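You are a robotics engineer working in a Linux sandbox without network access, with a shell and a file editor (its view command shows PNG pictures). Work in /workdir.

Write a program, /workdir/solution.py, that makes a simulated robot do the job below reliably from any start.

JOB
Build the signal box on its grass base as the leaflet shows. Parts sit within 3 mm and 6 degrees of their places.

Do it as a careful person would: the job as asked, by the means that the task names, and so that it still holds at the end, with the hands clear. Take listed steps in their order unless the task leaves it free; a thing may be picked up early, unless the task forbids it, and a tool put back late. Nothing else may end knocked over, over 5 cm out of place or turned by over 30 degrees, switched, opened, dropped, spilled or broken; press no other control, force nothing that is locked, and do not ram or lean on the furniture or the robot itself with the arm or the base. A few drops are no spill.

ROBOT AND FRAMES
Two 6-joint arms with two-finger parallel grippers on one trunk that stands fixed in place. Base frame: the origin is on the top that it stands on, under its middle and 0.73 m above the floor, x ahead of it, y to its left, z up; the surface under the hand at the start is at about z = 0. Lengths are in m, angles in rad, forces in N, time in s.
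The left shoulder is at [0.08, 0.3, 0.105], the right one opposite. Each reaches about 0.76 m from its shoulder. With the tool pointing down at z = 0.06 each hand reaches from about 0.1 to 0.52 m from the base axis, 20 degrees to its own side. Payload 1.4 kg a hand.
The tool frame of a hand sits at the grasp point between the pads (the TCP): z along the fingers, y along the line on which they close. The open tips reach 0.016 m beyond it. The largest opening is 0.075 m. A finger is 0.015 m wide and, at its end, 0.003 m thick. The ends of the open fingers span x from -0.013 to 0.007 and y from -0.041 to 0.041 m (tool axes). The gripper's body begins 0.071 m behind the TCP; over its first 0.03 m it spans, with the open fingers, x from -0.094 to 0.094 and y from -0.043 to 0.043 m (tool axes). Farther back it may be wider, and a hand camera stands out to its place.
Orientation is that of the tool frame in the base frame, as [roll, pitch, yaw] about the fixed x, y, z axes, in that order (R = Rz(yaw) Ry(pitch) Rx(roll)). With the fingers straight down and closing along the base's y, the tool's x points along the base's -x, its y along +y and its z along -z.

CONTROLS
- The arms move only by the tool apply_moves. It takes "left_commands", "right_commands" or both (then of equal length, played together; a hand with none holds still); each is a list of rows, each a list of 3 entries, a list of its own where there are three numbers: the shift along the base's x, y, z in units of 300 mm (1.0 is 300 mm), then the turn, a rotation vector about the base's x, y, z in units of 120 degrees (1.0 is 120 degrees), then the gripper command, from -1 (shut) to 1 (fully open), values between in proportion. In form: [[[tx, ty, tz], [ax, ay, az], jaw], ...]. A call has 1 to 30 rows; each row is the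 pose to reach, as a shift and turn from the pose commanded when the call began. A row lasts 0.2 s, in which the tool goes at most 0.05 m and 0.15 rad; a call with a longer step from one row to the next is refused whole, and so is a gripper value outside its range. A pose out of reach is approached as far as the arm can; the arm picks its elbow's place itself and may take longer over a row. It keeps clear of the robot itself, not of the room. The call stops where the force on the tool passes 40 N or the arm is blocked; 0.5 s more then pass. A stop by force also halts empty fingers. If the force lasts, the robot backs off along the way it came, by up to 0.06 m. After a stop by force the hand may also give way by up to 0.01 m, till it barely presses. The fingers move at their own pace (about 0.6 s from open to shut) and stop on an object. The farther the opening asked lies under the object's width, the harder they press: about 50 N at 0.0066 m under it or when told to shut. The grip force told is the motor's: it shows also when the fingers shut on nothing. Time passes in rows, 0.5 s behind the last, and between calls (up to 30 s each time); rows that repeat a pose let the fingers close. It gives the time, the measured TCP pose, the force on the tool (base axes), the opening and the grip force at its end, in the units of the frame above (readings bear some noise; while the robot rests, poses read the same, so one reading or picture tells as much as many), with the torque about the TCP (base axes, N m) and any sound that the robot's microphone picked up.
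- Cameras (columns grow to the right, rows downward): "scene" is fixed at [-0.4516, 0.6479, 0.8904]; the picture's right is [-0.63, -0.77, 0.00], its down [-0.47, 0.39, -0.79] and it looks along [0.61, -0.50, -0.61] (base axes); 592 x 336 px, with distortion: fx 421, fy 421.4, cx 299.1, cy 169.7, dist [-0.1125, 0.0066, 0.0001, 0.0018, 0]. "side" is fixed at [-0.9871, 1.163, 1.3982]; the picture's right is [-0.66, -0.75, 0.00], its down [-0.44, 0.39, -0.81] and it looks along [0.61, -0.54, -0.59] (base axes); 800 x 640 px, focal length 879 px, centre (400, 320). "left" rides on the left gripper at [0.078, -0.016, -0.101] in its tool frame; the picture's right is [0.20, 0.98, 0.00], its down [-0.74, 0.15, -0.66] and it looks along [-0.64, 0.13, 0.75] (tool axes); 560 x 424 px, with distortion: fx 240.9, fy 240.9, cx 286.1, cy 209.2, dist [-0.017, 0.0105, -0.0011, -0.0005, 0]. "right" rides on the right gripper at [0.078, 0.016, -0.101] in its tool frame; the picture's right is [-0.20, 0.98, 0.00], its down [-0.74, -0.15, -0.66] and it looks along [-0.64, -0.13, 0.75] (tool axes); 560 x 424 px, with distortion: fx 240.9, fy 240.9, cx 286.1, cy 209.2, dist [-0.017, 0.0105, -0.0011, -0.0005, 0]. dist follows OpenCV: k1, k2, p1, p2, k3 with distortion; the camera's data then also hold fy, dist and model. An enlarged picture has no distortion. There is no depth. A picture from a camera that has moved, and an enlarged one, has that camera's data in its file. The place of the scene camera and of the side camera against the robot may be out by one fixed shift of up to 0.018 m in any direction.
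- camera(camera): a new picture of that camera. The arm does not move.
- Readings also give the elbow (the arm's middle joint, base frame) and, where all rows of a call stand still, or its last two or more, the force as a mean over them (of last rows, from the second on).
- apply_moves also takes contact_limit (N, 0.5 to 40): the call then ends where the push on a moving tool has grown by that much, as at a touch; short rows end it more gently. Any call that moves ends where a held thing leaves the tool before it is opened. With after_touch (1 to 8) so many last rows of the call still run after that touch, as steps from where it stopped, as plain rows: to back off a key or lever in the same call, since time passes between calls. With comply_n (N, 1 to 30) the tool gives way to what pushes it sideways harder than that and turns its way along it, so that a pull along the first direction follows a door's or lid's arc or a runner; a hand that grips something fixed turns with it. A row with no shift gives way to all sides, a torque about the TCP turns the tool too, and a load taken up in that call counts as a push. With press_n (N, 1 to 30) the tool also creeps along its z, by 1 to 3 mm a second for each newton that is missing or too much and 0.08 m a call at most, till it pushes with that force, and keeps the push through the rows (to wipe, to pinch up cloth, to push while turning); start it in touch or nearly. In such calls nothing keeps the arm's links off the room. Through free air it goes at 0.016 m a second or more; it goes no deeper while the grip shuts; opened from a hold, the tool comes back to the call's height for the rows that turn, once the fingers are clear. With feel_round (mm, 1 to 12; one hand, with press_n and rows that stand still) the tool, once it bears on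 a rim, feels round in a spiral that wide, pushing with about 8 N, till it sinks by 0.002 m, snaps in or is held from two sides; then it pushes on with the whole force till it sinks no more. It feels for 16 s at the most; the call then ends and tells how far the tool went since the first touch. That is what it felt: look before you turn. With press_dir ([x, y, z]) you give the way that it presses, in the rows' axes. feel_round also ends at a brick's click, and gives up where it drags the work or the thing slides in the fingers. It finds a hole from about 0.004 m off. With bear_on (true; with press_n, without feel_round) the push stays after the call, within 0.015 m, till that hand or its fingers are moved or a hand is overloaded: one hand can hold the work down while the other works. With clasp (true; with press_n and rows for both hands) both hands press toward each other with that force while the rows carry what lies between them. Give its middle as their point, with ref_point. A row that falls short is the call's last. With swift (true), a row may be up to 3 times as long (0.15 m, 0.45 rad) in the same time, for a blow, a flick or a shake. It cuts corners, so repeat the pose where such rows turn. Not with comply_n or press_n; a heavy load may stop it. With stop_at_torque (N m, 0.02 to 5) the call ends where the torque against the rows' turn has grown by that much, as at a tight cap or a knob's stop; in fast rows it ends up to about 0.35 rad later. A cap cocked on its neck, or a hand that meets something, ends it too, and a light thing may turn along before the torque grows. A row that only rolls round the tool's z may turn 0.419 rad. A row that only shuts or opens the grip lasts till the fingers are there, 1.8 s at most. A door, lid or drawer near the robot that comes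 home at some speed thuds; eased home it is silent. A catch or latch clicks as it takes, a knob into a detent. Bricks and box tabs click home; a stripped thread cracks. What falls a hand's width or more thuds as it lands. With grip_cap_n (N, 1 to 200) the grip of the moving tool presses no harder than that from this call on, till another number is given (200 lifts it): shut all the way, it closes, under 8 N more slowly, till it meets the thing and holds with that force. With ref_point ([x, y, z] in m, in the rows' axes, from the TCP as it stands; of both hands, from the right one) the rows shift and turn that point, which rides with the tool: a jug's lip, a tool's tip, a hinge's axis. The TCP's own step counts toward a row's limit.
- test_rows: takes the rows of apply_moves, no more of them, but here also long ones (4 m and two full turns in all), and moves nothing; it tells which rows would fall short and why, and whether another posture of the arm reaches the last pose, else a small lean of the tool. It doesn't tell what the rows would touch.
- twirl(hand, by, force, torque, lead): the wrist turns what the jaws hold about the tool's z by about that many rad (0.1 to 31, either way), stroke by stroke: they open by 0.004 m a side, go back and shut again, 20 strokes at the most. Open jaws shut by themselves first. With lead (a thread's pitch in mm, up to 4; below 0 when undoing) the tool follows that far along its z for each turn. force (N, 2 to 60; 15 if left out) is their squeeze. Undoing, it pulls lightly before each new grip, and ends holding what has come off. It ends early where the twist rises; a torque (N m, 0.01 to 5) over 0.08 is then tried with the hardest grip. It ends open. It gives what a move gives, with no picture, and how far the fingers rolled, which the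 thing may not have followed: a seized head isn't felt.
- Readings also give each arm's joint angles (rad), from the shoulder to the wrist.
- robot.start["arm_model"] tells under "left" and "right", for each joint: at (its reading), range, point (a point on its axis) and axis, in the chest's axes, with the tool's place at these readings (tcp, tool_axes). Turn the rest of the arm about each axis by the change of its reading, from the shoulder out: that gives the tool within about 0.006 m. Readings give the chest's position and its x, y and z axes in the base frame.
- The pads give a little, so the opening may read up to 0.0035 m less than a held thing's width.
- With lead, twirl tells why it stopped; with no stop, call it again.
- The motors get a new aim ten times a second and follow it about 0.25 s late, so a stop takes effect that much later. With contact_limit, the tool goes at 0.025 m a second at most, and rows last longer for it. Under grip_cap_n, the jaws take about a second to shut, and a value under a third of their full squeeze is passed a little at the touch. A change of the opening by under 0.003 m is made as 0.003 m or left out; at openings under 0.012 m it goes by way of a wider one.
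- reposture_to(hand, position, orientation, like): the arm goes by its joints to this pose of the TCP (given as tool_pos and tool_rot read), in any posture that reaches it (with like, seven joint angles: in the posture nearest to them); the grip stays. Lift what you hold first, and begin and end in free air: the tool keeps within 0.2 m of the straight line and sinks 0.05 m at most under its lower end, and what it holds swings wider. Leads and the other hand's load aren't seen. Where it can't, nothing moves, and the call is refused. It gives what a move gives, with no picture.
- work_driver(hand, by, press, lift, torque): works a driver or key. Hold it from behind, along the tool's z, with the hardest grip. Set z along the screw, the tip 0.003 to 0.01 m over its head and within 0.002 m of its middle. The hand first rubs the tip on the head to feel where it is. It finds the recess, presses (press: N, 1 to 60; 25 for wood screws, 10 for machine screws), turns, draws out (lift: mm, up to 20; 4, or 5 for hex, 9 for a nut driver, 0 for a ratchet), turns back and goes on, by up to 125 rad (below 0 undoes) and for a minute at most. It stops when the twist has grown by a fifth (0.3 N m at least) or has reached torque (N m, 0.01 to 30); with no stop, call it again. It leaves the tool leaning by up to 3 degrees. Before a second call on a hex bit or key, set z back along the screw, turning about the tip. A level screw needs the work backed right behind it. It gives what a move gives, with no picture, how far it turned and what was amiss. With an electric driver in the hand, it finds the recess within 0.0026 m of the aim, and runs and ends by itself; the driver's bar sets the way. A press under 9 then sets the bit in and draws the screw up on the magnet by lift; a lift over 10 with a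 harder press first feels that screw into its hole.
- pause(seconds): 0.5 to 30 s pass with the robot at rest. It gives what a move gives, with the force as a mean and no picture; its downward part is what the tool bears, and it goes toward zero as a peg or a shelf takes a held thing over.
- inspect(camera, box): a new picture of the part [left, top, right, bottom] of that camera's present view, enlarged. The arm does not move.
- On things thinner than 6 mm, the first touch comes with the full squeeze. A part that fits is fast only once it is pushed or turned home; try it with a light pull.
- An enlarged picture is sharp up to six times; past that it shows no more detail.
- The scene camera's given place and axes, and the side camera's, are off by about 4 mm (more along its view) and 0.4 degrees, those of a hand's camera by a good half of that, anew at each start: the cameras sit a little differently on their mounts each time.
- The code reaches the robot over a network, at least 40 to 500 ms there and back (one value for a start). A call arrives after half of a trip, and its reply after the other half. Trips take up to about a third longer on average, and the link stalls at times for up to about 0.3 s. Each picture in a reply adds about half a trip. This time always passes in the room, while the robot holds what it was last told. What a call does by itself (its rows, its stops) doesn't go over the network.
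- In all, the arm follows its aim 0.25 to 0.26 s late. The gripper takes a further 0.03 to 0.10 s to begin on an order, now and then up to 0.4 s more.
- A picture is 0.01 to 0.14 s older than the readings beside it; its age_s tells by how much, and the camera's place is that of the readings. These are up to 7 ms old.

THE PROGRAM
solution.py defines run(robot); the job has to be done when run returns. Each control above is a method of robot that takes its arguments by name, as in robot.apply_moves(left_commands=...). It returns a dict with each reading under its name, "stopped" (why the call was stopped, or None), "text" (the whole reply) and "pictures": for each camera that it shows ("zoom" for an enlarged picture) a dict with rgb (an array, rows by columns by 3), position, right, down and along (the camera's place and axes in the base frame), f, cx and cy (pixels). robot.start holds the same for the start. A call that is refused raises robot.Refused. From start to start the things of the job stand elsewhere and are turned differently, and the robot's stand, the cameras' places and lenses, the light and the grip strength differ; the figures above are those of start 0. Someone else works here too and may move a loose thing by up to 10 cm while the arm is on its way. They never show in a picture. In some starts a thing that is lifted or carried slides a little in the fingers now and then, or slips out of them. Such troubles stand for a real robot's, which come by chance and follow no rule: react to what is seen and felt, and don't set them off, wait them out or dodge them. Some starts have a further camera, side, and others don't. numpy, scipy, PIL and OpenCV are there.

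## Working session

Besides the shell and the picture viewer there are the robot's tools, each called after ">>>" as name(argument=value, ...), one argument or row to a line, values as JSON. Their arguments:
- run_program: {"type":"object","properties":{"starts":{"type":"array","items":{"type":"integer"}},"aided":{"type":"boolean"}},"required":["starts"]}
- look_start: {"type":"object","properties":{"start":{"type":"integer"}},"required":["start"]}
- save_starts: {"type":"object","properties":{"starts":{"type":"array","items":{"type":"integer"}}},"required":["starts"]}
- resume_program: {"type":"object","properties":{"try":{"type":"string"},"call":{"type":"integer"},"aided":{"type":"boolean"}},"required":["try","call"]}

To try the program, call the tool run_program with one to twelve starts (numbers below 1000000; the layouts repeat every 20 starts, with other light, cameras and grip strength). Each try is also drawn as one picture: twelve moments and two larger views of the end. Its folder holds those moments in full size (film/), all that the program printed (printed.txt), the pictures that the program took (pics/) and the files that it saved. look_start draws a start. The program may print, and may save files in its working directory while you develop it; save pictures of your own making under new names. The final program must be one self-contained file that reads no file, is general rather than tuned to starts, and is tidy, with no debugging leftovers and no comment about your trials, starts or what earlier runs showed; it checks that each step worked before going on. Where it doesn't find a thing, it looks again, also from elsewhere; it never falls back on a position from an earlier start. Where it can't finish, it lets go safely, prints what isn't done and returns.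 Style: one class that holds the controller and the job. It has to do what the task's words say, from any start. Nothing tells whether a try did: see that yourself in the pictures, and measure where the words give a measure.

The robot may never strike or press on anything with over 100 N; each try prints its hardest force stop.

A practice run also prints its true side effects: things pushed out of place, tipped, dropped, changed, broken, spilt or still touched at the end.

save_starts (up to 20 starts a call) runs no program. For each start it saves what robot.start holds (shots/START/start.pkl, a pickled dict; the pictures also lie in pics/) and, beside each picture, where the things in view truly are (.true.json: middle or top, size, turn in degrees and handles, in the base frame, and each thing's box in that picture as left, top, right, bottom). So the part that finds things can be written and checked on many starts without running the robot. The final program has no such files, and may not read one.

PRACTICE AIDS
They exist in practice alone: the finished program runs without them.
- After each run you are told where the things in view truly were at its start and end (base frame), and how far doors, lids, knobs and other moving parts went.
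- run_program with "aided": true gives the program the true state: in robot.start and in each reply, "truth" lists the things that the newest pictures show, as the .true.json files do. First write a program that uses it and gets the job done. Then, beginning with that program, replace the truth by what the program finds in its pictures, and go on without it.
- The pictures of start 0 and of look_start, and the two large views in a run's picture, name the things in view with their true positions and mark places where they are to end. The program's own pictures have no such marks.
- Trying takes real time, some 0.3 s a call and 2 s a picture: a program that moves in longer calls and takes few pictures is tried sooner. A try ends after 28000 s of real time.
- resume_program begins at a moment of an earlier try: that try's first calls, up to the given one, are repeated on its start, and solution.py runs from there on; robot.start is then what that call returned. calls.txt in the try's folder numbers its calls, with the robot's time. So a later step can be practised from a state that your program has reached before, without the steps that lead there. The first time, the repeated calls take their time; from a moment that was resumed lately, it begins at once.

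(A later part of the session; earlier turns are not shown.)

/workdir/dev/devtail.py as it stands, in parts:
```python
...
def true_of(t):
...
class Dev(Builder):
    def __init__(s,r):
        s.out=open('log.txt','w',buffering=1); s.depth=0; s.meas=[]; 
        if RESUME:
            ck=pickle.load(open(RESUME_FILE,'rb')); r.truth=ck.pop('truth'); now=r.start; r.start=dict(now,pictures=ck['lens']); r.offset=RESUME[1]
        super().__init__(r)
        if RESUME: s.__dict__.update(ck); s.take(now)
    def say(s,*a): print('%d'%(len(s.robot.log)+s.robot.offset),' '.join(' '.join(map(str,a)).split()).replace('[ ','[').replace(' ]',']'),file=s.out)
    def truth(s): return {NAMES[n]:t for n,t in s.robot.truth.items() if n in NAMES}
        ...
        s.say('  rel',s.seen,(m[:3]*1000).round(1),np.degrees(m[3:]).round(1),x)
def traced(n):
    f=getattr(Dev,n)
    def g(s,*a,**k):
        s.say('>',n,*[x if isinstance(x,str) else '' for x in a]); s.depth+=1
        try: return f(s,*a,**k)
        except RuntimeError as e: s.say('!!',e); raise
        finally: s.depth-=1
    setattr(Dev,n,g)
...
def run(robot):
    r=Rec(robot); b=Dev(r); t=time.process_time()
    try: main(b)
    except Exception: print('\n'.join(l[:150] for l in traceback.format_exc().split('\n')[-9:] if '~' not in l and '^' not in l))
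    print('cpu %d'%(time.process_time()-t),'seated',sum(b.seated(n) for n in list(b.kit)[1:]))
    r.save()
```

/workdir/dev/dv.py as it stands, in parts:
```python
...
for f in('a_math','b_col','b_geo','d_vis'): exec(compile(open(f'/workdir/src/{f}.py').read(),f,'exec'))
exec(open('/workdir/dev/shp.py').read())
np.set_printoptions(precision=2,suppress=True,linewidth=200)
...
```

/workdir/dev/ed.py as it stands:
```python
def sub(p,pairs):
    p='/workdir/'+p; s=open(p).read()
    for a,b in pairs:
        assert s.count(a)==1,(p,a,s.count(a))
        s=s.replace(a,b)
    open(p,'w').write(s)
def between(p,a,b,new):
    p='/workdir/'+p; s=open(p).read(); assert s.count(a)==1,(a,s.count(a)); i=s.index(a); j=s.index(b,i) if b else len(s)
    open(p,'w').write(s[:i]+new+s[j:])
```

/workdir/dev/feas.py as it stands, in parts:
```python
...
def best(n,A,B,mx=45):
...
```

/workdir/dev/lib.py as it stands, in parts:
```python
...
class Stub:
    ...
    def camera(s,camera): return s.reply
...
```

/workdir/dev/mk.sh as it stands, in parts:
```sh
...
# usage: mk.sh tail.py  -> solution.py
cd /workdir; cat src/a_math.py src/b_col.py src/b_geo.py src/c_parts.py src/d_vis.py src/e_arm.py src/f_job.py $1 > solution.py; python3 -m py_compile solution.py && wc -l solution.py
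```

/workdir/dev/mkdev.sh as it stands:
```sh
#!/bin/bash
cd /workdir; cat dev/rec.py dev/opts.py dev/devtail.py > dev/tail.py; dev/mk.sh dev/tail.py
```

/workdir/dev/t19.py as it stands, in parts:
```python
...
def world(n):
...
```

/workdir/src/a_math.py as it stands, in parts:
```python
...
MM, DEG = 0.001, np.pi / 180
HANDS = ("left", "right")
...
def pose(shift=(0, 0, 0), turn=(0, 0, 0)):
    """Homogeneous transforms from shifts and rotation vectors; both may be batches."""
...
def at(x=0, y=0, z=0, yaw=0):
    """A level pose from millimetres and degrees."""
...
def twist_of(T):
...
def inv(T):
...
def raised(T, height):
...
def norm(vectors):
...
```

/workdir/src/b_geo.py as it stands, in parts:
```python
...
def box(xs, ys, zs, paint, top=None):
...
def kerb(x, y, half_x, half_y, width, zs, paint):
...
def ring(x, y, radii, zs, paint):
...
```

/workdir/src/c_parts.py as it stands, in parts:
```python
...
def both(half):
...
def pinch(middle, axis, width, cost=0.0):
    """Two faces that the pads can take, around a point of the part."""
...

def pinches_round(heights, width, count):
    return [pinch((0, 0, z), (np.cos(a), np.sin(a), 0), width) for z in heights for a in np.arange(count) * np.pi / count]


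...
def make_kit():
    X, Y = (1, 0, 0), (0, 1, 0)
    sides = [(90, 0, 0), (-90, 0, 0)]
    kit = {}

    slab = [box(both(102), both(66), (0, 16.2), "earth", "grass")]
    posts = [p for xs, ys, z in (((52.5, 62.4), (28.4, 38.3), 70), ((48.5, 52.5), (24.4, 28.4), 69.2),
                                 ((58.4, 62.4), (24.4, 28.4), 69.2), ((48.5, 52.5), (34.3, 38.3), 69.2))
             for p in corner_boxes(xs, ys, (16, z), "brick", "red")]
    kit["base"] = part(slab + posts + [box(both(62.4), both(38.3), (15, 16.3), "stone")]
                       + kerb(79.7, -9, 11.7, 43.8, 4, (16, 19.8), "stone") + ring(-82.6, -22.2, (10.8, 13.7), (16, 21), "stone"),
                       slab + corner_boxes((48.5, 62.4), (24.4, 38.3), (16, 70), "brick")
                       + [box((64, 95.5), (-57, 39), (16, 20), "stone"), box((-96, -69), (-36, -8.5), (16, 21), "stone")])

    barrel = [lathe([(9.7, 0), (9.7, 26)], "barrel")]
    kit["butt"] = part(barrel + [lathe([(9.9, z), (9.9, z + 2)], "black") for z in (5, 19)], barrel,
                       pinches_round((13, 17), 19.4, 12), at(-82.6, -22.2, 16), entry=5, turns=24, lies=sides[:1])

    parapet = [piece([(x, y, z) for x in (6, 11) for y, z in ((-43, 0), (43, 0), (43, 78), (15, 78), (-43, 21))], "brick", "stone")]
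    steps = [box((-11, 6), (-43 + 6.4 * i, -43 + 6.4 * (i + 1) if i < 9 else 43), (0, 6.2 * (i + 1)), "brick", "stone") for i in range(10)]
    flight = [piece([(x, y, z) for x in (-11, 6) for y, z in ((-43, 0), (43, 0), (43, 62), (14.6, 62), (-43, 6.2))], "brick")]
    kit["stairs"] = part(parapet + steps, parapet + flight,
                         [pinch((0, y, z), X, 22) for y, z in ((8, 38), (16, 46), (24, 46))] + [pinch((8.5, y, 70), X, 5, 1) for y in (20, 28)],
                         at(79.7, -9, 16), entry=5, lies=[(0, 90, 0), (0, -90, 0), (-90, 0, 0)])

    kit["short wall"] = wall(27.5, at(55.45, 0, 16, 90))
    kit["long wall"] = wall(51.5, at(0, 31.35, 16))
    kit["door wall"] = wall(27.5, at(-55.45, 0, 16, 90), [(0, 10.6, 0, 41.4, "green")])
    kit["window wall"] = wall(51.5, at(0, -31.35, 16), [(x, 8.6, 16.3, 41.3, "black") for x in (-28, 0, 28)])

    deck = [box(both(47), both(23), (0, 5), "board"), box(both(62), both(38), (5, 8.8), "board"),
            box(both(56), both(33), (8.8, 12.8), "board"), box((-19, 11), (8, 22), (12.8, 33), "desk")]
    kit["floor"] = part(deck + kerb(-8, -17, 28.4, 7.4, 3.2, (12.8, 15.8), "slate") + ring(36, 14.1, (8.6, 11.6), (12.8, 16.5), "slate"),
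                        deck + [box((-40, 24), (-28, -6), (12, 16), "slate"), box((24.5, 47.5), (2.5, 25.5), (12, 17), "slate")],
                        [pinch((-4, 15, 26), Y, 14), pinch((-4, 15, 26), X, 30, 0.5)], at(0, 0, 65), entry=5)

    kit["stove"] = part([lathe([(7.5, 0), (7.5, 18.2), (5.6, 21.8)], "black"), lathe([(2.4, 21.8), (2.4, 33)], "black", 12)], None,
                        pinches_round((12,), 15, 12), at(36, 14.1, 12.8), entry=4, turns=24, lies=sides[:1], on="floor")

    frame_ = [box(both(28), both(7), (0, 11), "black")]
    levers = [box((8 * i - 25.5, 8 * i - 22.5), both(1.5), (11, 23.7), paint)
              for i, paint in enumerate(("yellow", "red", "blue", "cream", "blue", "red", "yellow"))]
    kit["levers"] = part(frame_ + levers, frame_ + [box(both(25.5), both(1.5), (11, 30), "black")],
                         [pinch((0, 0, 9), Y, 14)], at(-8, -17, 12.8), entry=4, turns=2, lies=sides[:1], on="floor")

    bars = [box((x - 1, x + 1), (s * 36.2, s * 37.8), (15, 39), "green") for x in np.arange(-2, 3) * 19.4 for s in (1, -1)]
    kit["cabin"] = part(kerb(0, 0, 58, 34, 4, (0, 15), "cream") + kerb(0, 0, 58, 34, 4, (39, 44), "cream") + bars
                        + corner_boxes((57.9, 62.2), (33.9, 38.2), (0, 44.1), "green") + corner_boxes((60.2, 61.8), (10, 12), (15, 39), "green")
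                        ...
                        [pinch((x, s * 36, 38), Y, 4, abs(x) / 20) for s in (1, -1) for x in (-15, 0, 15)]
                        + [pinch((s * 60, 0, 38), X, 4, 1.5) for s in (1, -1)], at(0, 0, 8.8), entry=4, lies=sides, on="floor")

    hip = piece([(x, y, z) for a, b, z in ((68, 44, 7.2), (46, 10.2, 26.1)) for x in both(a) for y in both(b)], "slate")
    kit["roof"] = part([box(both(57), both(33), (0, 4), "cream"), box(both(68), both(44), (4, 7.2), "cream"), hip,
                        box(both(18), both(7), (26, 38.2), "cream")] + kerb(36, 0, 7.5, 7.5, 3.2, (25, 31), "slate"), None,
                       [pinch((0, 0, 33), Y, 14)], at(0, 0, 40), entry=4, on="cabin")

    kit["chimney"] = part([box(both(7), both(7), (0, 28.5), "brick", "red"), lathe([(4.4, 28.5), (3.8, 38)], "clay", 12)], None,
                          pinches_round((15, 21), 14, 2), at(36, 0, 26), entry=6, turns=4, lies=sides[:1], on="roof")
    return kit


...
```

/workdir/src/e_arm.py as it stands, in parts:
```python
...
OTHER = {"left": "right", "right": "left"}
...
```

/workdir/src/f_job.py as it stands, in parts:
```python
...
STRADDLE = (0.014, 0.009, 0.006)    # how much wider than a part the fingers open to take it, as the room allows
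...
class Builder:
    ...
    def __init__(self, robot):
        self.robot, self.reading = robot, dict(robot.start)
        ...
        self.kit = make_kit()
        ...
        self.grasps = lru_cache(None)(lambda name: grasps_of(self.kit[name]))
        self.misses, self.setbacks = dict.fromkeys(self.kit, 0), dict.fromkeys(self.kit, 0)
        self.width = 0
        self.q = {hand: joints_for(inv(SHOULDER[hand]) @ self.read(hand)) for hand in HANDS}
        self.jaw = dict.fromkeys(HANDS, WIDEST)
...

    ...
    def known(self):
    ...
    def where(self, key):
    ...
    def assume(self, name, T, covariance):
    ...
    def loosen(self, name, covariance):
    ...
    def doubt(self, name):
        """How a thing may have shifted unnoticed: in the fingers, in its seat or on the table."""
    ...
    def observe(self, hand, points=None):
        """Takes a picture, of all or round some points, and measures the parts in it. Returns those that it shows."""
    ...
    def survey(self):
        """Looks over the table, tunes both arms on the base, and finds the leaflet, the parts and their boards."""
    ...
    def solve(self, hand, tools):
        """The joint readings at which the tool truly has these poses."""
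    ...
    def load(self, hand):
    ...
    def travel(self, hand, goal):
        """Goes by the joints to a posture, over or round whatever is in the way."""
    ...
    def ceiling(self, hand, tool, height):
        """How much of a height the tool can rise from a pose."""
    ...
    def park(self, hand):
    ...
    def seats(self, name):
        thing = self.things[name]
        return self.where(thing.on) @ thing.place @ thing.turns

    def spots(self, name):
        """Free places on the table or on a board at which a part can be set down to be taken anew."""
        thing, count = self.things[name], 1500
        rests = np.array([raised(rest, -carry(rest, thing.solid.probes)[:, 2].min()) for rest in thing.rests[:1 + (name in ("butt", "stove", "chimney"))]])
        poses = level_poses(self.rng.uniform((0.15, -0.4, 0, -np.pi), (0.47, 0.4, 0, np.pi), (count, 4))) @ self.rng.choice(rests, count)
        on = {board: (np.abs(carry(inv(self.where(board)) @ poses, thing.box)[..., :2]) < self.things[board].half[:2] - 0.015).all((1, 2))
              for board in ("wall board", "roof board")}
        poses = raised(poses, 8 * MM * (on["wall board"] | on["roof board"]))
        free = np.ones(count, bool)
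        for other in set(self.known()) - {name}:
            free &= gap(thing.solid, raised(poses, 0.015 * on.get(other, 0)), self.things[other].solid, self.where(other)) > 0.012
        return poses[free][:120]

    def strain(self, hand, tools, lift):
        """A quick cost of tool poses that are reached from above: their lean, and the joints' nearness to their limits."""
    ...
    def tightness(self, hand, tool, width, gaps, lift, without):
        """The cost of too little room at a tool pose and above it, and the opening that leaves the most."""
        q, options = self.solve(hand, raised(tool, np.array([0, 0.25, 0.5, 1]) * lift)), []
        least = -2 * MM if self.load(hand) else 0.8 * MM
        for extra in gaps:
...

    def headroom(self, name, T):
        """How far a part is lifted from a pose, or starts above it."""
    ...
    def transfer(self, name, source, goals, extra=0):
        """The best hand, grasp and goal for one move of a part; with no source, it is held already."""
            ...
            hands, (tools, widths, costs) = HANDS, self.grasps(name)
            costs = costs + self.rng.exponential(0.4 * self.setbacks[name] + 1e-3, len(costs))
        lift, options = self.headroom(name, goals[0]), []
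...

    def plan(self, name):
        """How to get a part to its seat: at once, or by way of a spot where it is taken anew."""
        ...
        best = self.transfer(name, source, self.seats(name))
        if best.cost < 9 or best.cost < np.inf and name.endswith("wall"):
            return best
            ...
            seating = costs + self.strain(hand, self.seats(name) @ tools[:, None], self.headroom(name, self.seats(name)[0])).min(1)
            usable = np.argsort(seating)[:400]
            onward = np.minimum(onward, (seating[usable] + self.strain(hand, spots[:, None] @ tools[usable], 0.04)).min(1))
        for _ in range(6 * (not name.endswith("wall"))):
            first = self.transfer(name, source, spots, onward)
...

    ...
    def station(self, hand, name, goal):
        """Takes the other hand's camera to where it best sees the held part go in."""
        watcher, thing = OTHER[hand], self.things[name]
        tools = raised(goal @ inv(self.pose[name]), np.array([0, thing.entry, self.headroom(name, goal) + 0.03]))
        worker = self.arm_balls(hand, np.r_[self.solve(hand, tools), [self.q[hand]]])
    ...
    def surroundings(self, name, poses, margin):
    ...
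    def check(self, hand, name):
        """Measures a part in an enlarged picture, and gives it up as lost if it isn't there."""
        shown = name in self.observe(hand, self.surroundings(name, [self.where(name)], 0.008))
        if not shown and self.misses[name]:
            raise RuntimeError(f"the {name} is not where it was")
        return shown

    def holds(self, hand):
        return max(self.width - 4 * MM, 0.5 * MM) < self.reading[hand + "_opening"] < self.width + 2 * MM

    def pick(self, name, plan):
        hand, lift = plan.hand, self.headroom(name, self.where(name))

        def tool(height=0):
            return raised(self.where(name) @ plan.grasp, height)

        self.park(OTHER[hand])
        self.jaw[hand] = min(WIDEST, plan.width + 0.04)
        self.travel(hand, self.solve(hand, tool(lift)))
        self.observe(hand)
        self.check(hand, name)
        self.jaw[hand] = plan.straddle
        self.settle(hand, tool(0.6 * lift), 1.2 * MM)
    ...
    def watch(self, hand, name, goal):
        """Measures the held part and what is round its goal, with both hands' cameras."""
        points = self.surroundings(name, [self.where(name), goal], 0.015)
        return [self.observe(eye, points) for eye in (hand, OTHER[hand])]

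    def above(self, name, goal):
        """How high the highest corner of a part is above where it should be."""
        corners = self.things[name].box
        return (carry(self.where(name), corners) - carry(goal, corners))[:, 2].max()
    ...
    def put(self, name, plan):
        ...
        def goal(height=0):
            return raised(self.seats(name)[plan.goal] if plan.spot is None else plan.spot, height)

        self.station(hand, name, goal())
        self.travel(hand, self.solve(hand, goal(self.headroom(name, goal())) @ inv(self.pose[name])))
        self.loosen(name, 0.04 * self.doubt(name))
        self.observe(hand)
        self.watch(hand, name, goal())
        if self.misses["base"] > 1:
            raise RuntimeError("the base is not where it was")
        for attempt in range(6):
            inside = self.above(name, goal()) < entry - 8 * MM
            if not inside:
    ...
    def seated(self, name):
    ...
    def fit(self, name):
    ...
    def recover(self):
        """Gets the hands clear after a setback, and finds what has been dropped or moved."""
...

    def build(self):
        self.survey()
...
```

```bash
cd /workdir/dev && cat > /tmp/e.py <<'EOF'
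import sys; sys.path.insert(0,'/workdir/dev')
from ed import *
sub('src/c_parts.py',[
('box(both(62), both(38), (5, 8.8), "board"),','box(both(62), both(38), (5, 9), "board"),'),
('box(both(56), both(33), (8.8, 12.8), "board"), box((-19, 11), (8, 22), (12.8, 33), "desk")]','box(both(56), both(33), (9, 13), "board"), box((-19, 11), (8, 22), (13, 33), "desk")]'),
('(12.8, 15.8), "slate") + ring(36, 14.1, (8.6, 11.6), (12.8, 16.5), "slate"),','(13, 16), "slate") + ring(36, 14.1, (8.6, 11.6), (13, 16.7), "slate"),'),
('at(36, 14.1, 12.8)','at(36, 14.1, 13)'),('at(-8, -17, 12.8)','at(-8, -17, 13)'),('at(0, 0, 8.8)','at(0, 0, 9)'),
('((68, 44, 7.2), (46, 10.2, 26.1))','((68, 44, 8.2), (46, 10.2, 27))'),
('box(both(57), both(33), (0, 4), "cream"), box(both(68), both(44), (4, 7.2), "cream"), hip,','box(both(57), both(33), (0, 5), "cream"), box(both(68), both(44), (5, 8.2), "cream"), hip,'),
('(26, 38.2), "cream")] + kerb(36, 0, 7.5, 7.5, 3.2, (25, 31), "slate")','(26, 39.4), "cream")] + kerb(36, 0, 7.5, 7.5, 3.2, (26, 32), "slate")'),
('[pinch((0, 0, 33), Y, 14)], at(0, 0, 40), entry=4','[pinch((0, 0, 34), Y, 14)], at(0, 0, 39), entry=5'),
])
sub('src/f_job.py',[
('''        return self.where(thing.on) @ thing.place @ thing.turns
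''','''        return self.where(thing.on) @ thing.place @ thing.turns

    def drift(self, name, T):
        """How far a part at a pose is to the side of its place on the base, given in the base's level plane."""
        place = np.eye(4)
        while name != "base":
            place, name = self.kit[name].place @ place, self.kit[name].on
        return ((T - self.where("base") @ place)[:3, 3]) * (1, 1, 0)

    def aim(self, name, plan):
        """Where a plan puts its part down; in a seat, the play is used to make up for the drift of the parts below."""
        if plan.spot is not None:
            return plan.spot
        seat = self.seats(name)[plan.goal]
        return pose(-0.5 * MM * np.tanh(self.drift(name, seat) / MM)) @ seat
'''),
('''        if best.cost < 9 or best.cost''','''        if best.cost < (15 if source is None else 9) or best.cost'''),
('''        shown = name in self.observe(hand, self.surroundings(name, [self.where(name)], 0.008))
        if not shown and self.misses[name]:
            raise RuntimeError(f"the {name} is not where it was")
        return shown
''','''        shown = name in self.observe(hand, self.surroundings(name, [self.where(name)], 0.008))
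        if not shown and self.misses[name]:
            raise RuntimeError(f"the {name} is not where it was")
        return shown

    def approach(self, hand, tool, lift, name):
        """Goes to well above a tool pose and makes sure that a part there, and the loose ones round it, haven't been moved."""
        self.travel(hand, self.solve(hand, raised(tool, self.ceiling(hand, tool, max(lift, 0.07)))))
        self.observe(hand)
        self.check(hand, name)
        for other in self.known():
            if self.misses.get(other) and self.parent[other] is None:
                self.check(hand, other)
'''),
('''        self.travel(hand, self.solve(hand, tool(lift)))
        self.observe(hand)
        self.check(hand, name)
''','''        self.approach(hand, tool(), lift, name)
'''),
('''            return raised(self.seats(name)[plan.goal] if plan.spot is None else plan.spot, height)

        self.station(hand, name, goal())
        self.travel(hand, self.solve(hand, goal(self.headroom(name, goal())) @ inv(self.pose[name])))
        self.loosen(name, 0.04 * self.doubt(name))
        self.observe(hand)
        self.watch(hand, name, goal())
        if self.misses["base"] > 1:
            raise RuntimeError("the base is not where it was")
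''','''            return raised(self.aim(name, plan), height)

        self.park(OTHER[hand])
        self.loosen(name, 0.04 * self.doubt(name))
        self.approach(hand, goal() @ inv(self.pose[name]), self.headroom(name, goal()), "base")
        self.station(hand, name, goal())
        self.watch(hand, name, goal())
'''),
('''            self.watch(hand, name, goal())
            if self.above(name, goal()) < 2.2 * MM:
                break
''','''            self.watch(hand, name, goal())
            centred = not entry or attempt > 2 or norm(self.drift(name, self.where(name))) < 1.7 * MM
            if centred and self.above(name, goal()) < (2.2 * MM if entry else 4.5 * MM):
                break
'''),
('''        points = self.surroundings(name, [self.where(name), goal], 0.015)
        return [self.observe(eye, points) for eye in (hand, OTHER[hand])]
''','''        points = self.surroundings(name, [self.where(name), goal], 0.015)
        shown = [self.observe(eye, points) for eye in (hand, OTHER[hand])]
        if self.misses["base"] > 2:
            raise RuntimeError("the base is not where it was")
        return shown
'''),
('''        tools = raised(goal @ inv(self.pose[name]), np.array([0, thing.entry, self.headroom(name, goal) + 0.03]))''',
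 '''        tools = raised(goal @ inv(self.pose[name]), np.array([0, thing.entry, self.headroom(name, goal)]))'''),
])
between('src/f_job.py','    def build(self):',None,'''    def insist(self, name, step, done):
        """Repeats a step till it is done, and recovers from each setback on the way."""
        troubled = False
        while troubled or not done():
            try:
                self.recover() if troubled else step()
                troubled = False
            except (RuntimeError, self.robot.Refused):
                troubled = True
                self.setbacks[name] += 1
                if self.setbacks[name] > 6:
                    raise

    def build(self):
        self.survey()
        for name in list(self.kit)[1:]:
            self.insist(name, lambda: self.fit(name), lambda: self.seated(name))
        for hand in HANDS:
            self.park(hand)
''')
sub('dev/devtail.py',[
('''    print('cpu %d'%(time.process_time()-t),'seated',sum(b.seated(n) for n in list(b.kit)[1:]))
''','''    try: r.camera(camera='scene'); v=b.verdict()
    except Exception as e: v=repr(e)
    print('cpu %d'%(time.process_time()-t),'seated',sum(b.seated(n) for n in list(b.kit)[1:]),v,{k:v for k,v in b.setbacks.items() if v}); b.say('END',v)
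'''),
('''def traced(n):''','''    def verdict(s):
        tr=s.truth(); B=inv(true_of(tr['base'])); out=[]
        for name in list(s.kit)[1:]:
            P=np.eye(4); n=name
            while n!='base': P,n=s.kit[n].place@P,s.kit[n].on
            t=tr[name]; d=norm((B@np.r_[t['centre'],1]-P@[0,0,t['size'][2]/2,1])[:3])*1000; p=360/len(s.kit[name].turns)
            y=0 if s.kit[name].round else abs((t['yaw']-tr['base']['yaw']-np.degrees(twist_of(P)[5])+p/2)%p-p/2)
            out.append((round(d,1),round(y),t['tilt'],name))
        return 'worst %s %s'%(max(out),[o for o in out if o[0]>3 or o[1]>4 or o[2]>4])
def traced(n):'''),
])
EOF
python3 /tmp/e.py && cd /workdir && cat > dev/opts.py <<'EOF'
CHEAT=False; VERBOSE=True; RESUME=None; TRACE=('seek','recover','refind','pick','put')
def main(b): b.build()
EOF
dev/mkdev.sh && cd dev && OMP_NUM_THREADS=1 python3 t19.py 0 6 12 15 2>&1 | tail
```

```text
1592 solution.py
 0    r1   rS2    l2    l3    l1    l0    l1    l2    l3    r2   rS5    r1 9s
 6    XX    r1    l2    l0    l1    l0    l1    l1    l2    r0    l2    r8 6s
12    XX    r1    l2    l1    l0    l0    l1    l2    l2    r2    r2    r1 8s
15    XX   rS2    l3    l0    l1    l0    l1    l3    l3    r3    r4    XX 6s
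```

```bash
cd /workdir && cat dev/t20.py; for n in 6 12 15; do awk -v n=$n '/^-- /{p=($2==n)} p' lst.txt | grep -E "^--|butt|chimney|roof|cabin  |stair|base" | cut -c1-120; done
```

```text
from t19 import *
b=world(int(sys.argv[1])); name=sys.argv[2]
for n in list(b.kit)[1:]:
    if n==name: break
    b.assume(n,b.seats(n)[0],0)
tools,w,c=b.grasps(name); print(len(tools),b.front,b.sides)
S=b.where(name); print(S)
for hand in HANDS:
    p=c+b.strain(hand,S@tools,0.04); q=b.strain(hand,b.seats(name)@tools[:,None],b.headroom(name,b.seats(name)[0])).min(1)
    print(hand,(p<np.inf).sum(),(q<np.inf).sum(),(p+q<np.inf).sum())
    i=np.argsort(p+np.minimum(q,20))[:4]
    for g in i:
        if p[g]==np.inf: break
        print(hand,p[g].round(1),q[g].round(1),tools[g][:3,3]*1000,tools[g][:3,2])
        T=S@tools[g]; G=gripper(hand,round(w[g]*1000+14))
        print('  pick',b.room(hand,b.solve(hand,T[None]),w[g]+STRADDLE,MAST)*1000,{n:float(round(gap(G,T[None],b.things[n].solid,b.where(n))[0]*1000,1)) for n in b.known() if gap(G,T[None],b.things[n].solid,b.where(n))[0]<.005})
        G=gripper(hand,round(w[g]*1000+9))
        for s in b.seats(name)[:2]:
          T=s@tools[g]
          print('  put',b.room(hand,b.solve(hand,T[None]),w[g]+RELEASE,MAST,name)*1000,{n:float(round(gap(G,T[None],b.things[n].solid,b.where(n))[0]*1000,1)) for n in b.known() if gap(G,T[None],b.things[n].solid,b.where(n))[0]<.005})
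-- 6 [0.3997, 0.2965, 0.1303] [0.3994, -0.297, 0.131] {'scene': ((336, 592), [-0.07, 0.48, 0.92], 340.2), 'right': ((424
   brick chimney            [0.355, -0.323, 0.007] [0.014, 0.014, 0.038] -14.0 90 [0.0, 0.014] 
   brick staircase          [0.403, -0.263, 0.047] [0.022, 0.086, 0.078] -87.0 0 [0.008, 0.086] 
   glazed cabin             [0.43, -0.095, 0.03] [0.124, 0.076, 0.044] -88.0 0 [0.008, 0.052] 
   signal box base          [0.248, 0.103, 0.035] [0.204, 0.132, 0.07] -72.0 0 [0.0, 0.07] 
   signal box roof board    [0.328, -0.179, 0.013] [0.25, 0.31, 0.026] -87.0 0 [0.0, 0.026] 
   slate roof               [0.254, -0.144, 0.028] [0.136, 0.088, 0.04] -83.0 0 [0.008, 0.048] 
   water butt               [0.15, -0.226, 0.01] [0.019, 0.019, 0.026] 149.0 90 [0.0, 0.019] 
-- 12 [0.3996, 0.2965, 0.1143] [0.3998, -0.2967, 0.1308] {'scene': ((336, 592), [0.04, 0.66, 0.64], 352.5), 'right': ((4
   brick chimney            [0.395, -0.369, 0.027] [0.014, 0.014, 0.038] 83.0 0 [0.008, 0.046] 
   brick staircase          [0.404, -0.403, 0.047] [0.022, 0.086, 0.078] -90.0 0 [0.008, 0.086] 
   glazed cabin             [0.406, -0.242, 0.03] [0.124, 0.076, 0.044] -5.0 0 [0.008, 0.052] 
   signal box base          [0.24, -0.044, 0.035] [0.204, 0.132, 0.07] -134.0 0 [0.0, 0.07] 
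   signal box roof board    [0.334, -0.315, 0.013] [0.25, 0.31, 0.026] -90.0 0 [0.0, 0.026] 
   slate roof               [0.262, -0.275, 0.028] [0.136, 0.088, 0.04] -86.0 0 [0.008, 0.048] 
   water butt               [0.168, -0.468, 0.01] [0.019, 0.019, 0.026] -22.0 90 [-0.004, 0.023] 
-- 15 [0.3994, 0.2963, 0.1312] [0.3992, -0.2967, 0.1307] {'scene': ((336, 592), [0.34, 0.6, 0.87], 335.5), 'right': ((42
   brick chimney            [0.495, -0.289, 0.019] [0.014, 0.014, 0.038] 91.0 0 [0.0, 0.038] 
   brick staircase          [0.401, -0.319, 0.047] [0.022, 0.086, 0.078] -90.0 0 [0.008, 0.086] 
   glazed cabin             [0.407, -0.189, 0.03] [0.124, 0.076, 0.044] -93.0 0 [0.008, 0.052] 
   signal box base          [0.372, 0.066, 0.035] [0.204, 0.132, 0.07] 81.0 0 [0.0, 0.07] 
   signal box roof board    [0.331, -0.231, 0.013] [0.25, 0.31, 0.026] -90.0 0 [0.0, 0.026] 
   slate roof               [0.273, -0.163, 0.028] [0.136, 0.088, 0.04] 58.0 0 [0.008, 0.048] 
   water butt               [0.151, -0.224, 0.01] [0.019, 0.019, 0.026] -89.0 90 [-0.004, 0.023] 
```

```bash
cd /workdir/dev && sed -i 's/w\[g\]+STRADDLE,/w[g]+STRADDLE[1],/; s/w\[g\]+RELEASE,/w[g]+RELEASE[0],/' t20.py && for a in "6 butt" "12 butt" "15 butt" "15 chimney"; do echo "== $a"; OMP_NUM_THREADS=1 python3 t20.py $a 2>&1 | tail -32 | cut -c1-150| grep -v put; done
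```

```text
== 6 butt
  pick [-13.09] {'roof': -13.0, 'roof board': 0.4}
left 2.7 1.7 [ 0.    7.64 22.33] [ 0.   -0.71 -0.71]
  pick [-12.93] {'roof': -12.9, 'roof board': 2.5}
left 3.9 1.7 [ 0.    9.76 28.46] [ 0.   -0.71 -0.71]
  pick [-12.14] {'roof': -12.2, 'roof board': 0.9}
left 3.9 1.7 [ 0.    9.76 24.46] [ 0.   -0.71 -0.71]
  pick [-12.14] {'roof': -12.2, 'roof board': 3.0}
right 90 2448 4
right 2.9 2.3 [ 0.   10.25 19.35] [ 0.   -0.79 -0.61]
  pick [-19.21] {'roof': -19.2, 'roof board': -1.6}
right 3.0 2.3 [ 0.   10.25 23.35] [ 0.   -0.79 -0.61]
  pick [-21.03] {'roof': -21.0, 'roof board': -1.4}
right 4.3 2.3 [ 0.   12.63 21.18] [ 0.   -0.79 -0.61]
  pick [-19.21] {'roof': -19.2, 'roof board': -1.0}
right 4.3 2.3 [ 0.   12.63 25.18] [ 0.   -0.79 -0.61]
  pick [-21.03] {'roof': -21.0, 'roof board': -1.1}
== 12 butt
9216 0.68 (np.float64(-0.575), 0.75)
[[ 0.93  0.   -0.37  0.17]
 [-0.37  0.   -0.93 -0.46]
 [ 0.    1.    0.    0.01]
 [ 0.    0.    0.    1.  ]]
left 0 2712 0
right 126 2712 4
right 2.9 2.3 [ 0.   10.25 19.35] [ 0.   -0.79 -0.61]
  pick [-112.72] {}
right 3.0 2.3 [ 0.   10.25 23.35] [ 0.   -0.79 -0.61]
  pick [-116.6] {}
right 4.2 2.3 [ 0.   12.63 21.18] [ 0.   -0.79 -0.61]
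  pick [-114.5] {}
right 4.3 2.3 [ 0.   12.63 25.18] [ 0.   -0.79 -0.61]
  pick [-118.37] {}
== 15 butt
  pick [1.82] {}
left 1.2 inf [-3.11 11.59 15.8 ] [ 0.26 -0.97  0.  ]
  pick [1.81] {}
left 1.2 inf [-3.11 11.59 14.2 ] [ 0.26 -0.97 -0.  ]
  pick [1.82] {}
left 1.2 inf [-3.11 11.59 11.8 ] [ 0.26 -0.97  0.  ]
  pick [1.81] {}
right 106 2712 5
right 3.0 1.7 [ 0.    7.64 22.33] [ 0.   -0.71 -0.71]
  pick [-42.27] {}
right 3.3 1.7 [ 0.    7.64 26.33] [ 0.   -0.71 -0.71]
  pick [-38.75] {}
right 3.4 2.3 [ 0.   11.17 27.08] [ 0.   -0.79 -0.61]
  pick [-58.84] {}
right 4.4 1.7 [ 0.    9.76 24.46] [ 0.   -0.71 -0.71]
  pick [-39.6] {}
== 15 chimney
1536 0.68 (np.float64(-0.491), 0.75)
[[-0.02 -1.    0.    0.49]
 [ 1.   -0.02  0.   -0.29]
 [ 0.    0.    1.    0.  ]
 [ 0.    0.    0.    1.  ]]
left 0 628 0
right 207 412 44
right 1.2 1.2 [ 0.    2.78 22.65] [ 0.   -0.61 -0.79]
  pick [-2.28] {'roof board': -2.5}
right 1.4 1.2 [ 0.    5.82 20.62] [ 0.   -0.61 -0.79]
  pick [-2.07] {'roof board': -2.5}
right 1.4 1.2 [ 0.    5.82 26.62] [ 0.   -0.61 -0.79]
  pick [-1.56] {'roof board': -2.5}
right 2.0 1.2 [-2.78  0.   22.65] [ 0.61 -0.   -0.79]
  pick [-2.8] {'roof board': -2.2}
```

```bash
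cd /workdir/dev && cat > t24.py <<'EOF'
from t19 import *
b=world(int(sys.argv[1])); name=sys.argv[2]
for n in list(b.kit)[1:]:
    if n==name: break
    b.assume(n,b.seats(n)[0],0)
T=b.transfer
def tr(name,source,goals,extra=0):
    t=time.time(); r=T(name,source,goals,extra); print('transfer',len(goals),np.sum(np.isfinite(extra)),np.min(extra),r.cost,getattr(r,'hand',''),'%.1fs'%(time.time()-t)); return r
b.transfer=tr
try: p=b.plan(name); print(p.cost,p.spot)
except RuntimeError as e: print(e)
tools,w,c=b.grasps(name); S=b.where(name)
for hand in HANDS:
    p=c+b.strain(hand,S@tools,0.04); i=np.flatnonzero(p<np.inf)
    r=np.array([b.tightness(hand,S@tools[g],w[g],STRADDLE,0.04,None)[0] for g in i[:300]])
    print(hand,len(i),np.isfinite(r).sum(),np.sort(r+p[i[:300]])[:5])
EOF
for a in "6 butt" "12 butt" "15 butt" "15 chimney"; do echo "== $a"; OMP_NUM_THREADS=1 python3 t24.py $a 2>&1 | tail -22 | cut -c1-150; done
```

```text
== 6 butt
transfer 24 1 0 inf  0.4s
transfer 120 72 0.0010000000000000002 inf  0.1s
no way to take the butt to its place
left 20 15 [1.92 2.23 2.23 2.57 2.92]
right 90 0 [inf inf inf inf inf]
== 12 butt
transfer 24 1 0 inf  0.3s
transfer 120 67 0.0010000000000000002 inf  0.0s
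no way to take the butt to its place
left 0 0 []
right 126 56 [1.05 1.19 1.19 1.19 1.19]
== 15 butt
transfer 24 1 0 inf  0.3s
transfer 120 74 0.0010000000000000002 inf  0.0s
no way to take the butt to its place
left 30 28 [2.38 2.38 2.39 2.39 2.39]
right 106 11 [2.34 2.34 2.39 2.39 2.57]
== 15 chimney
transfer 4 1 0 inf  0.2s
transfer 120 116 0.8360206735106154 inf  0.9s
no way to take the chimney to its place
left 0 0 []
right 207 0 [inf inf inf inf inf]
```

```bash
cd /workdir/dev && cat > /tmp/e.py <<'EOF'
import sys; sys.path.insert(0,'/workdir/dev')
from ed import *
sub('src/c_parts.py',[
('def pinches_round(heights, width, count):\n    return [pinch((0, 0, z), (np.cos(a), np.sin(a), 0), width) for','def pinches_round(heights, width, count, cost=0.0):\n    return [pinch((0, 0, z), (np.cos(a), np.sin(a), 0), width, cost) for'),
('pinches_round((15, 21), 14, 2), at(36, 0, 26)','pinches_round((15, 21), 14, 2) + pinches_round((33,), 8.3, 4, 2), at(36, 0, 26)'),
('pinches_round((13, 17), 19.4, 12), at(','pinches_round((13, 17), 19.4, 12) + [pinch((0, 0, 13), Z, 26, 1)], at('),
('    X, Y = (1, 0, 0), (0, 1, 0)\n','    X, Y, Z = np.eye(3)\n'),
])
sub('src/f_job.py',[
('''            usable = np.argsort(seating)[:400]
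            onward = np.minimum(onward, (seating[usable] + self.strain(hand, spots[:, None] @ tools[usable], 0.04)).min(1))
''','''            usable = np.argsort(seating + 6 * spots[:, 2, :3] @ tools[:, :3, 2].T)[:, :300]
            onward = np.minimum(onward, (seating[usable] + self.strain(hand, spots[:, None] @ tools[usable], 0.04)).min(1))
'''),
('''        self.misses, self.setbacks = dict.fromkeys(self.kit, 0), dict.fromkeys(self.kit, 0)
        self.width = 0
''','''        self.misses = dict.fromkeys(self.kit, 0)
        self.setbacks, self.width = 0, 0
'''),
('least = -2 * MM if self.load(hand) else 0.8 * MM','least = -2 * MM if self.load(hand) else max(0.8 - 0.5 * self.setbacks, -1) * MM'),
('0.4 * self.setbacks[name] + 1e-3','0.4 * self.setbacks + 1e-3'),
('''    def insist(self, name, step, done):''','''    def insist(self, step, done):'''),
('''        troubled = False
        while troubled''','''        troubled, self.setbacks = False, 0
        while troubled'''),
('''                self.setbacks[name] += 1
                if self.setbacks[name] > 6:''','''                self.setbacks += 1
                if self.setbacks > 7:'''),
('self.insist(name, lambda','self.insist(lambda'),
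])
sub('dev/devtail.py',[("{k:v for k,v in b.setbacks.items() if v})","b.troubles)"),
("s.out=open('log.txt','w',buffering=1);","s.out=open('log.txt','w',buffering=1); s.troubles=[];"),
("        except RuntimeError as e: s.say('!!',e); raise","        except (RuntimeError,s.robot.Refused) as e:\n            if not getattr(e,'told',0): e.told=1; s.say('!!',e); s.troubles.append(str(e)[:60])\n            raise"),
])
EOF
python3 /tmp/e.py; sed -i "s/'pick','put')/'pick','put','fit','survey')/" opts.py; (OMP_NUM_THREADS=1 python3 t19.py 0 1 2 3 4 5 6 7 8 9 2>&1 | tail -12 > /tmp/a &  OMP_NUM_THREADS=1 python3 t19.py 10 11 12 13 14 15 16 17 18 19 2>&1 | tail -12 > /tmp/b; wait); cat /tmp/a /tmp/b
```

```text
 0    r1   rS2    l2    l3    l1    l0    l1    l2    l3    r2   rS5    r1 10s
 1    r1    r1    l3    l0    l0    l0    l2     ?    l2    r1   rS5    r4 4s
 2    r1    r2    l2    l6    l1    l1    l1     ?    l3    r0   rS5    r1 6s
 3    r0    r1    l4    l0    l0    l1    l0    r1    l3    r0    r3    r8 8s
 4    r0    r1    l4    l0    l0    l2    l0     ?    l3    r2   rS5    r1 4s
 5    r0   rS2    l2    l1    l3    l0    l1    r2    l3    r1    r4    r7 8s
 6  rS10    r1    l2    l0    l1    l0    l1    l1    l2    r0    l2    r8 9s
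 7    r0    r1    r2    l2    l1    l1    r2    r1    r2    r2    r3    r7 4s
 8    r0    r1    r6    l0    l1    l0    l0    r1    l3    r0    l6    r1 6s
 9    r3   rS2    l2    l0    l0    l0    l0    l1    l2    r0   rS6  rS10 13s
10    r1   rS2    l2    l2    l0    l0    l1    r1    l2    r0   rS5    r7 9s
11    l1   rS2    l2    l0    l2    l0    l1    l1    l3    r0    l5    r8 9s
12    XX    r1    l2    l1    l0    l0    l1    l2    l2    r2    r2    r1 10s
13    l1    r1    l2    l0    l0    l0    l0    l1    l2   rS2    l3    r6 8s
14    r1    r1    l2    l2    l0    l0    l1    l2    l3    r0    r2    r1 11s
15  lS10   rS2    l3    l0    l1    l0    l1    l3    l3    r3    r4    r5 9s
16    r0    r1    l5    l1    l0    l1    l1    r2    l3    r0   rS6    r1 10s
17   rS3   rS2    l2    l0    l1    l0    l0    l1    l2    l4   lS6    r7 22s
18    l0   rS3    l2    l0    l0    l0    l0    l1    l2    r1   rS6    r2 8s
19    l0   rS2    l2    l0    l1    l0    l0    l1    l2    r1    l5    r2 7s
```

```bash
cd /workdir/dev && cat >> t24.py <<'EOF'
sp=b.spots(name); print(len(sp),(sp[:,2,2]>.9).sum(),sp[:,:2,3].min(0),sp[:,:2,3].max(0))
for hand in HANDS:
    seating=c+b.strain(hand,b.seats(name)@tools[:,None],b.headroom(name,b.seats(name)[0])).min(1)
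    ly=sp[sp[:,2,2]<.5]; full=(seating+b.strain(hand,ly[:,None]@tools,0.04)).min(1); print(hand,np.sort(full)[:8])
EOF
OMP_NUM_THREADS=1 python3 t24.py 12 butt 2>&1 | tail -22 | cut -c1-150
```

```text
transfer 24 1 0 inf  0.4s
transfer 120 98 0.0010000000000000002 4.524986199905422 right 0.1s
transfer 24 1 0 inf  0.4s
transfer 120 97 0.0010000000000000002 4.6191432845417 right 0.1s
transfer 24 1 0 inf  0.1s
transfer 120 96 0.0010000000000000002 4.61992725125009 right 0.1s
transfer 24 1 0 inf  0.1s
transfer 120 95 0.0010000000000000002 4.680438567769402 right 0.1s
transfer 24 1 0 inf  0.4s
transfer 120 94 0.0010000000000000002 5.440792539810748 right 0.1s
transfer 24 1 0 inf  0.2s
transfer 120 93 0.0010000000000000002 5.6173985590557525 right 0.1s
transfer 24 1 0 inf  0.0s
no way to take the butt to its place
left 0 0 []
right 155 77 [1.05 1.19 1.19 1.19 1.19]
120 61 [ 0.15 -0.4 ] [0.47 0.4 ]
left [3.43 3.52 4.52 4.52 4.52 4.59 4.62 5.62]
right [3.43 3.43 3.43 3.43 3.43 3.43 3.52 3.59]
```

```bash
cd /workdir/dev && cat > /tmp/e.py <<'EOF'
import sys; sys.path.insert(0,'/workdir/dev')
from ed import *
between('src/f_job.py','    def plan(self, name):','    def station(','''    def plan(self, name):
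        """How to get a part to its seat: at once, or by way of spots where it is taken anew."""
        for stops in (1, 2):
            best = self.route(name, stops)
            if best.cost < np.inf:
                return best
        raise RuntimeError(f"no way to take the {name} to its place")

    def route(self, name, stops):
        """The first move of the best way to a part's seat with no more than so many stops."""
        source = None if self.parent[name] in HANDS else self.where(name)
        best = self.transfer(name, source, self.seats(name))
        if not stops or best.cost < (15 if source is None else 9) or name.endswith("wall"):
            return best
        spots, (tools, _, costs) = self.spots(name), self.grasps(name)
        onward = np.full(len(spots), np.inf)
        for hand in HANDS:
            seating = costs + self.strain(hand, self.seats(name) @ tools[:, None], self.headroom(name, self.seats(name)[0])).min(1)
            usable = np.argsort(seating + 6 * spots[:, 2, :3] @ tools[:, :3, 2].T)[:, :300]
            onward = np.minimum(onward, (seating[usable] + self.strain(hand, spots[:, None] @ tools[usable], 0.04)).min(1))
        for _ in range(6 // stops):
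            first = self.transfer(name, source, spots, onward)
            if first.cost >= best.cost:
                break
            first.spot = spots[first.goal]
            first.cost += self.imagine(name, first.spot, stops - 1) - onward[first.goal] + 2
            onward[first.goal] = np.inf
            best = min(best, first, key=lambda option: option.cost)
        return best

    def imagine(self, name, T, stops):
        """What it would cost to seat a part if it stood at another pose."""
        now = self.pose[name], self.parent[name]
        self.pose[name], self.parent[name] = T, None
        cost = self.route(name, stops).cost
        self.pose[name], self.parent[name] = now
        return cost

''')
EOF
python3 /tmp/e.py;  OMP_NUM_THREADS=1 python3 t19.py 12 6 2>&1 | tail -12; cd ..; dev/mkdev.sh
```

```text
12    XX    r1    l2    l1    l0    l0    l1    l2    l2    r2    r2    r1 29s
 6  rS10    r1    l2    l0    l1    l0    l1    l1    l2    r0    l2    r8 10s
1600 solution.py
```

```bash
cd /workdir/dev && cat > t25.py <<'EOF'
from t19 import *
b=world(int(sys.argv[1])); name=sys.argv[2]
T=b.transfer
def tr(name,source,goals,extra=0):
    r=T(name,source,goals,extra); 
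    if len(goals)>30: print('transfer',source[:3,3],source[:3,2],np.sum(np.isfinite(extra)),'%.1f'%r.cost,getattr(r,'hand',''),goals[r.goal][:3,3] if r.cost<99 else '',goals[r.goal][:3,2] if r.cost<99 else '')
    return r
b.transfer=tr
try: p=b.plan(name); print(p.cost,p.spot)
except RuntimeError as e: print(e)
EOF
OMP_NUM_THREADS=1 python3 t25.py 12 butt 2>&1 | tail -22 | cut -c1-150
```

```text
transfer [ 0.17 -0.46  0.01] [-0.37 -0.93  0.  ] 97 4.6 right [ 0.28 -0.39  0.02] [-0.16 -0.99  0.  ]
transfer [ 0.28 -0.39  0.02] [-0.16 -0.99  0.  ] 91 4.5 right [ 0.45 -0.35  0.02] [-0.27  0.96  0.  ]
transfer [ 0.28 -0.39  0.02] [-0.16 -0.99  0.  ] 90 4.5 right [ 0.28 -0.39  0.02] [-0.99  0.14  0.  ]
transfer [ 0.28 -0.39  0.02] [-0.16 -0.99  0.  ] 89 4.5 right [ 0.36 -0.33  0.02] [-0.19 -0.98  0.  ]
transfer [ 0.28 -0.39  0.02] [-0.16 -0.99  0.  ] 88 4.5 right [ 0.31 -0.39  0.02] [-0.16 -0.99  0.  ]
transfer [ 0.28 -0.39  0.02] [-0.16 -0.99  0.  ] 87 4.6 right [ 0.21 -0.4   0.02] [0.79 0.62 0.  ]
transfer [ 0.28 -0.39  0.02] [-0.16 -0.99  0.  ] 86 5.2 right [ 0.33 -0.36  0.02] [ 0.13 -0.99  0.  ]
transfer [ 0.17 -0.46  0.01] [-0.37 -0.93  0.  ] 96 4.7 right [ 0.29 -0.38  0.02] [-0.88 -0.48  0.  ]
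transfer [ 0.29 -0.38  0.02] [-0.88 -0.48  0.  ] 104 4.5 right [ 0.44 -0.35  0.02] [-1.    0.09  0.  ]
transfer [ 0.29 -0.38  0.02] [-0.88 -0.48  0.  ] 103 4.4 right [ 0.42 -0.24  0.02] [-1.    0.04  0.  ]
transfer [ 0.29 -0.38  0.02] [-0.88 -0.48  0.  ] 102 4.4 right [ 0.45 -0.32  0.02] [-0.91  0.42  0.  ]
transfer [ 0.29 -0.38  0.02] [-0.88 -0.48  0.  ] 101 4.4 right [ 0.36 -0.35  0.02] [-0.95 -0.3   0.  ]
transfer [ 0.29 -0.38  0.02] [-0.88 -0.48  0.  ] 100 4.5 right [ 0.31 -0.38  0.02] [-0.17 -0.99  0.  ]
transfer [ 0.29 -0.38  0.02] [-0.88 -0.48  0.  ] 99 4.9 right [ 0.35 -0.29  0.02] [ 0.03 -1.    0.  ]
transfer [ 0.17 -0.46  0.01] [-0.37 -0.93  0.  ] 95 4.8 right [ 0.21 -0.37  0.02] [ 0.01 -1.    0.  ]
transfer [ 0.21 -0.37  0.02] [ 0.01 -1.    0.  ] 100 4.4 right [ 0.38 -0.34  0.02] [-0.25  0.97  0.  ]
transfer [ 0.21 -0.37  0.02] [ 0.01 -1.    0.  ] 99 4.4 right [ 0.37 -0.33  0.02] [-0.97 -0.26  0.  ]
transfer [ 0.21 -0.37  0.02] [ 0.01 -1.    0.  ] 98 4.4 right [ 0.35 -0.35  0.02] [-0.72 -0.69  0.  ]
transfer [ 0.21 -0.37  0.02] [ 0.01 -1.    0.  ] 97 4.5 right [ 0.38 -0.34  0.02] [-0.67  0.75  0.  ]
transfer [ 0.21 -0.37  0.02] [ 0.01 -1.    0.  ] 96 5.6 right [ 0.44 -0.31  0.02] [-0.95 -0.31  0.  ]
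transfer [ 0.21 -0.37  0.02] [ 0.01 -1.    0.  ] 95 5.5 right [0.2  0.05 0.01] [-0.96  0.28  0.  ]
no way to take the butt to its place
```

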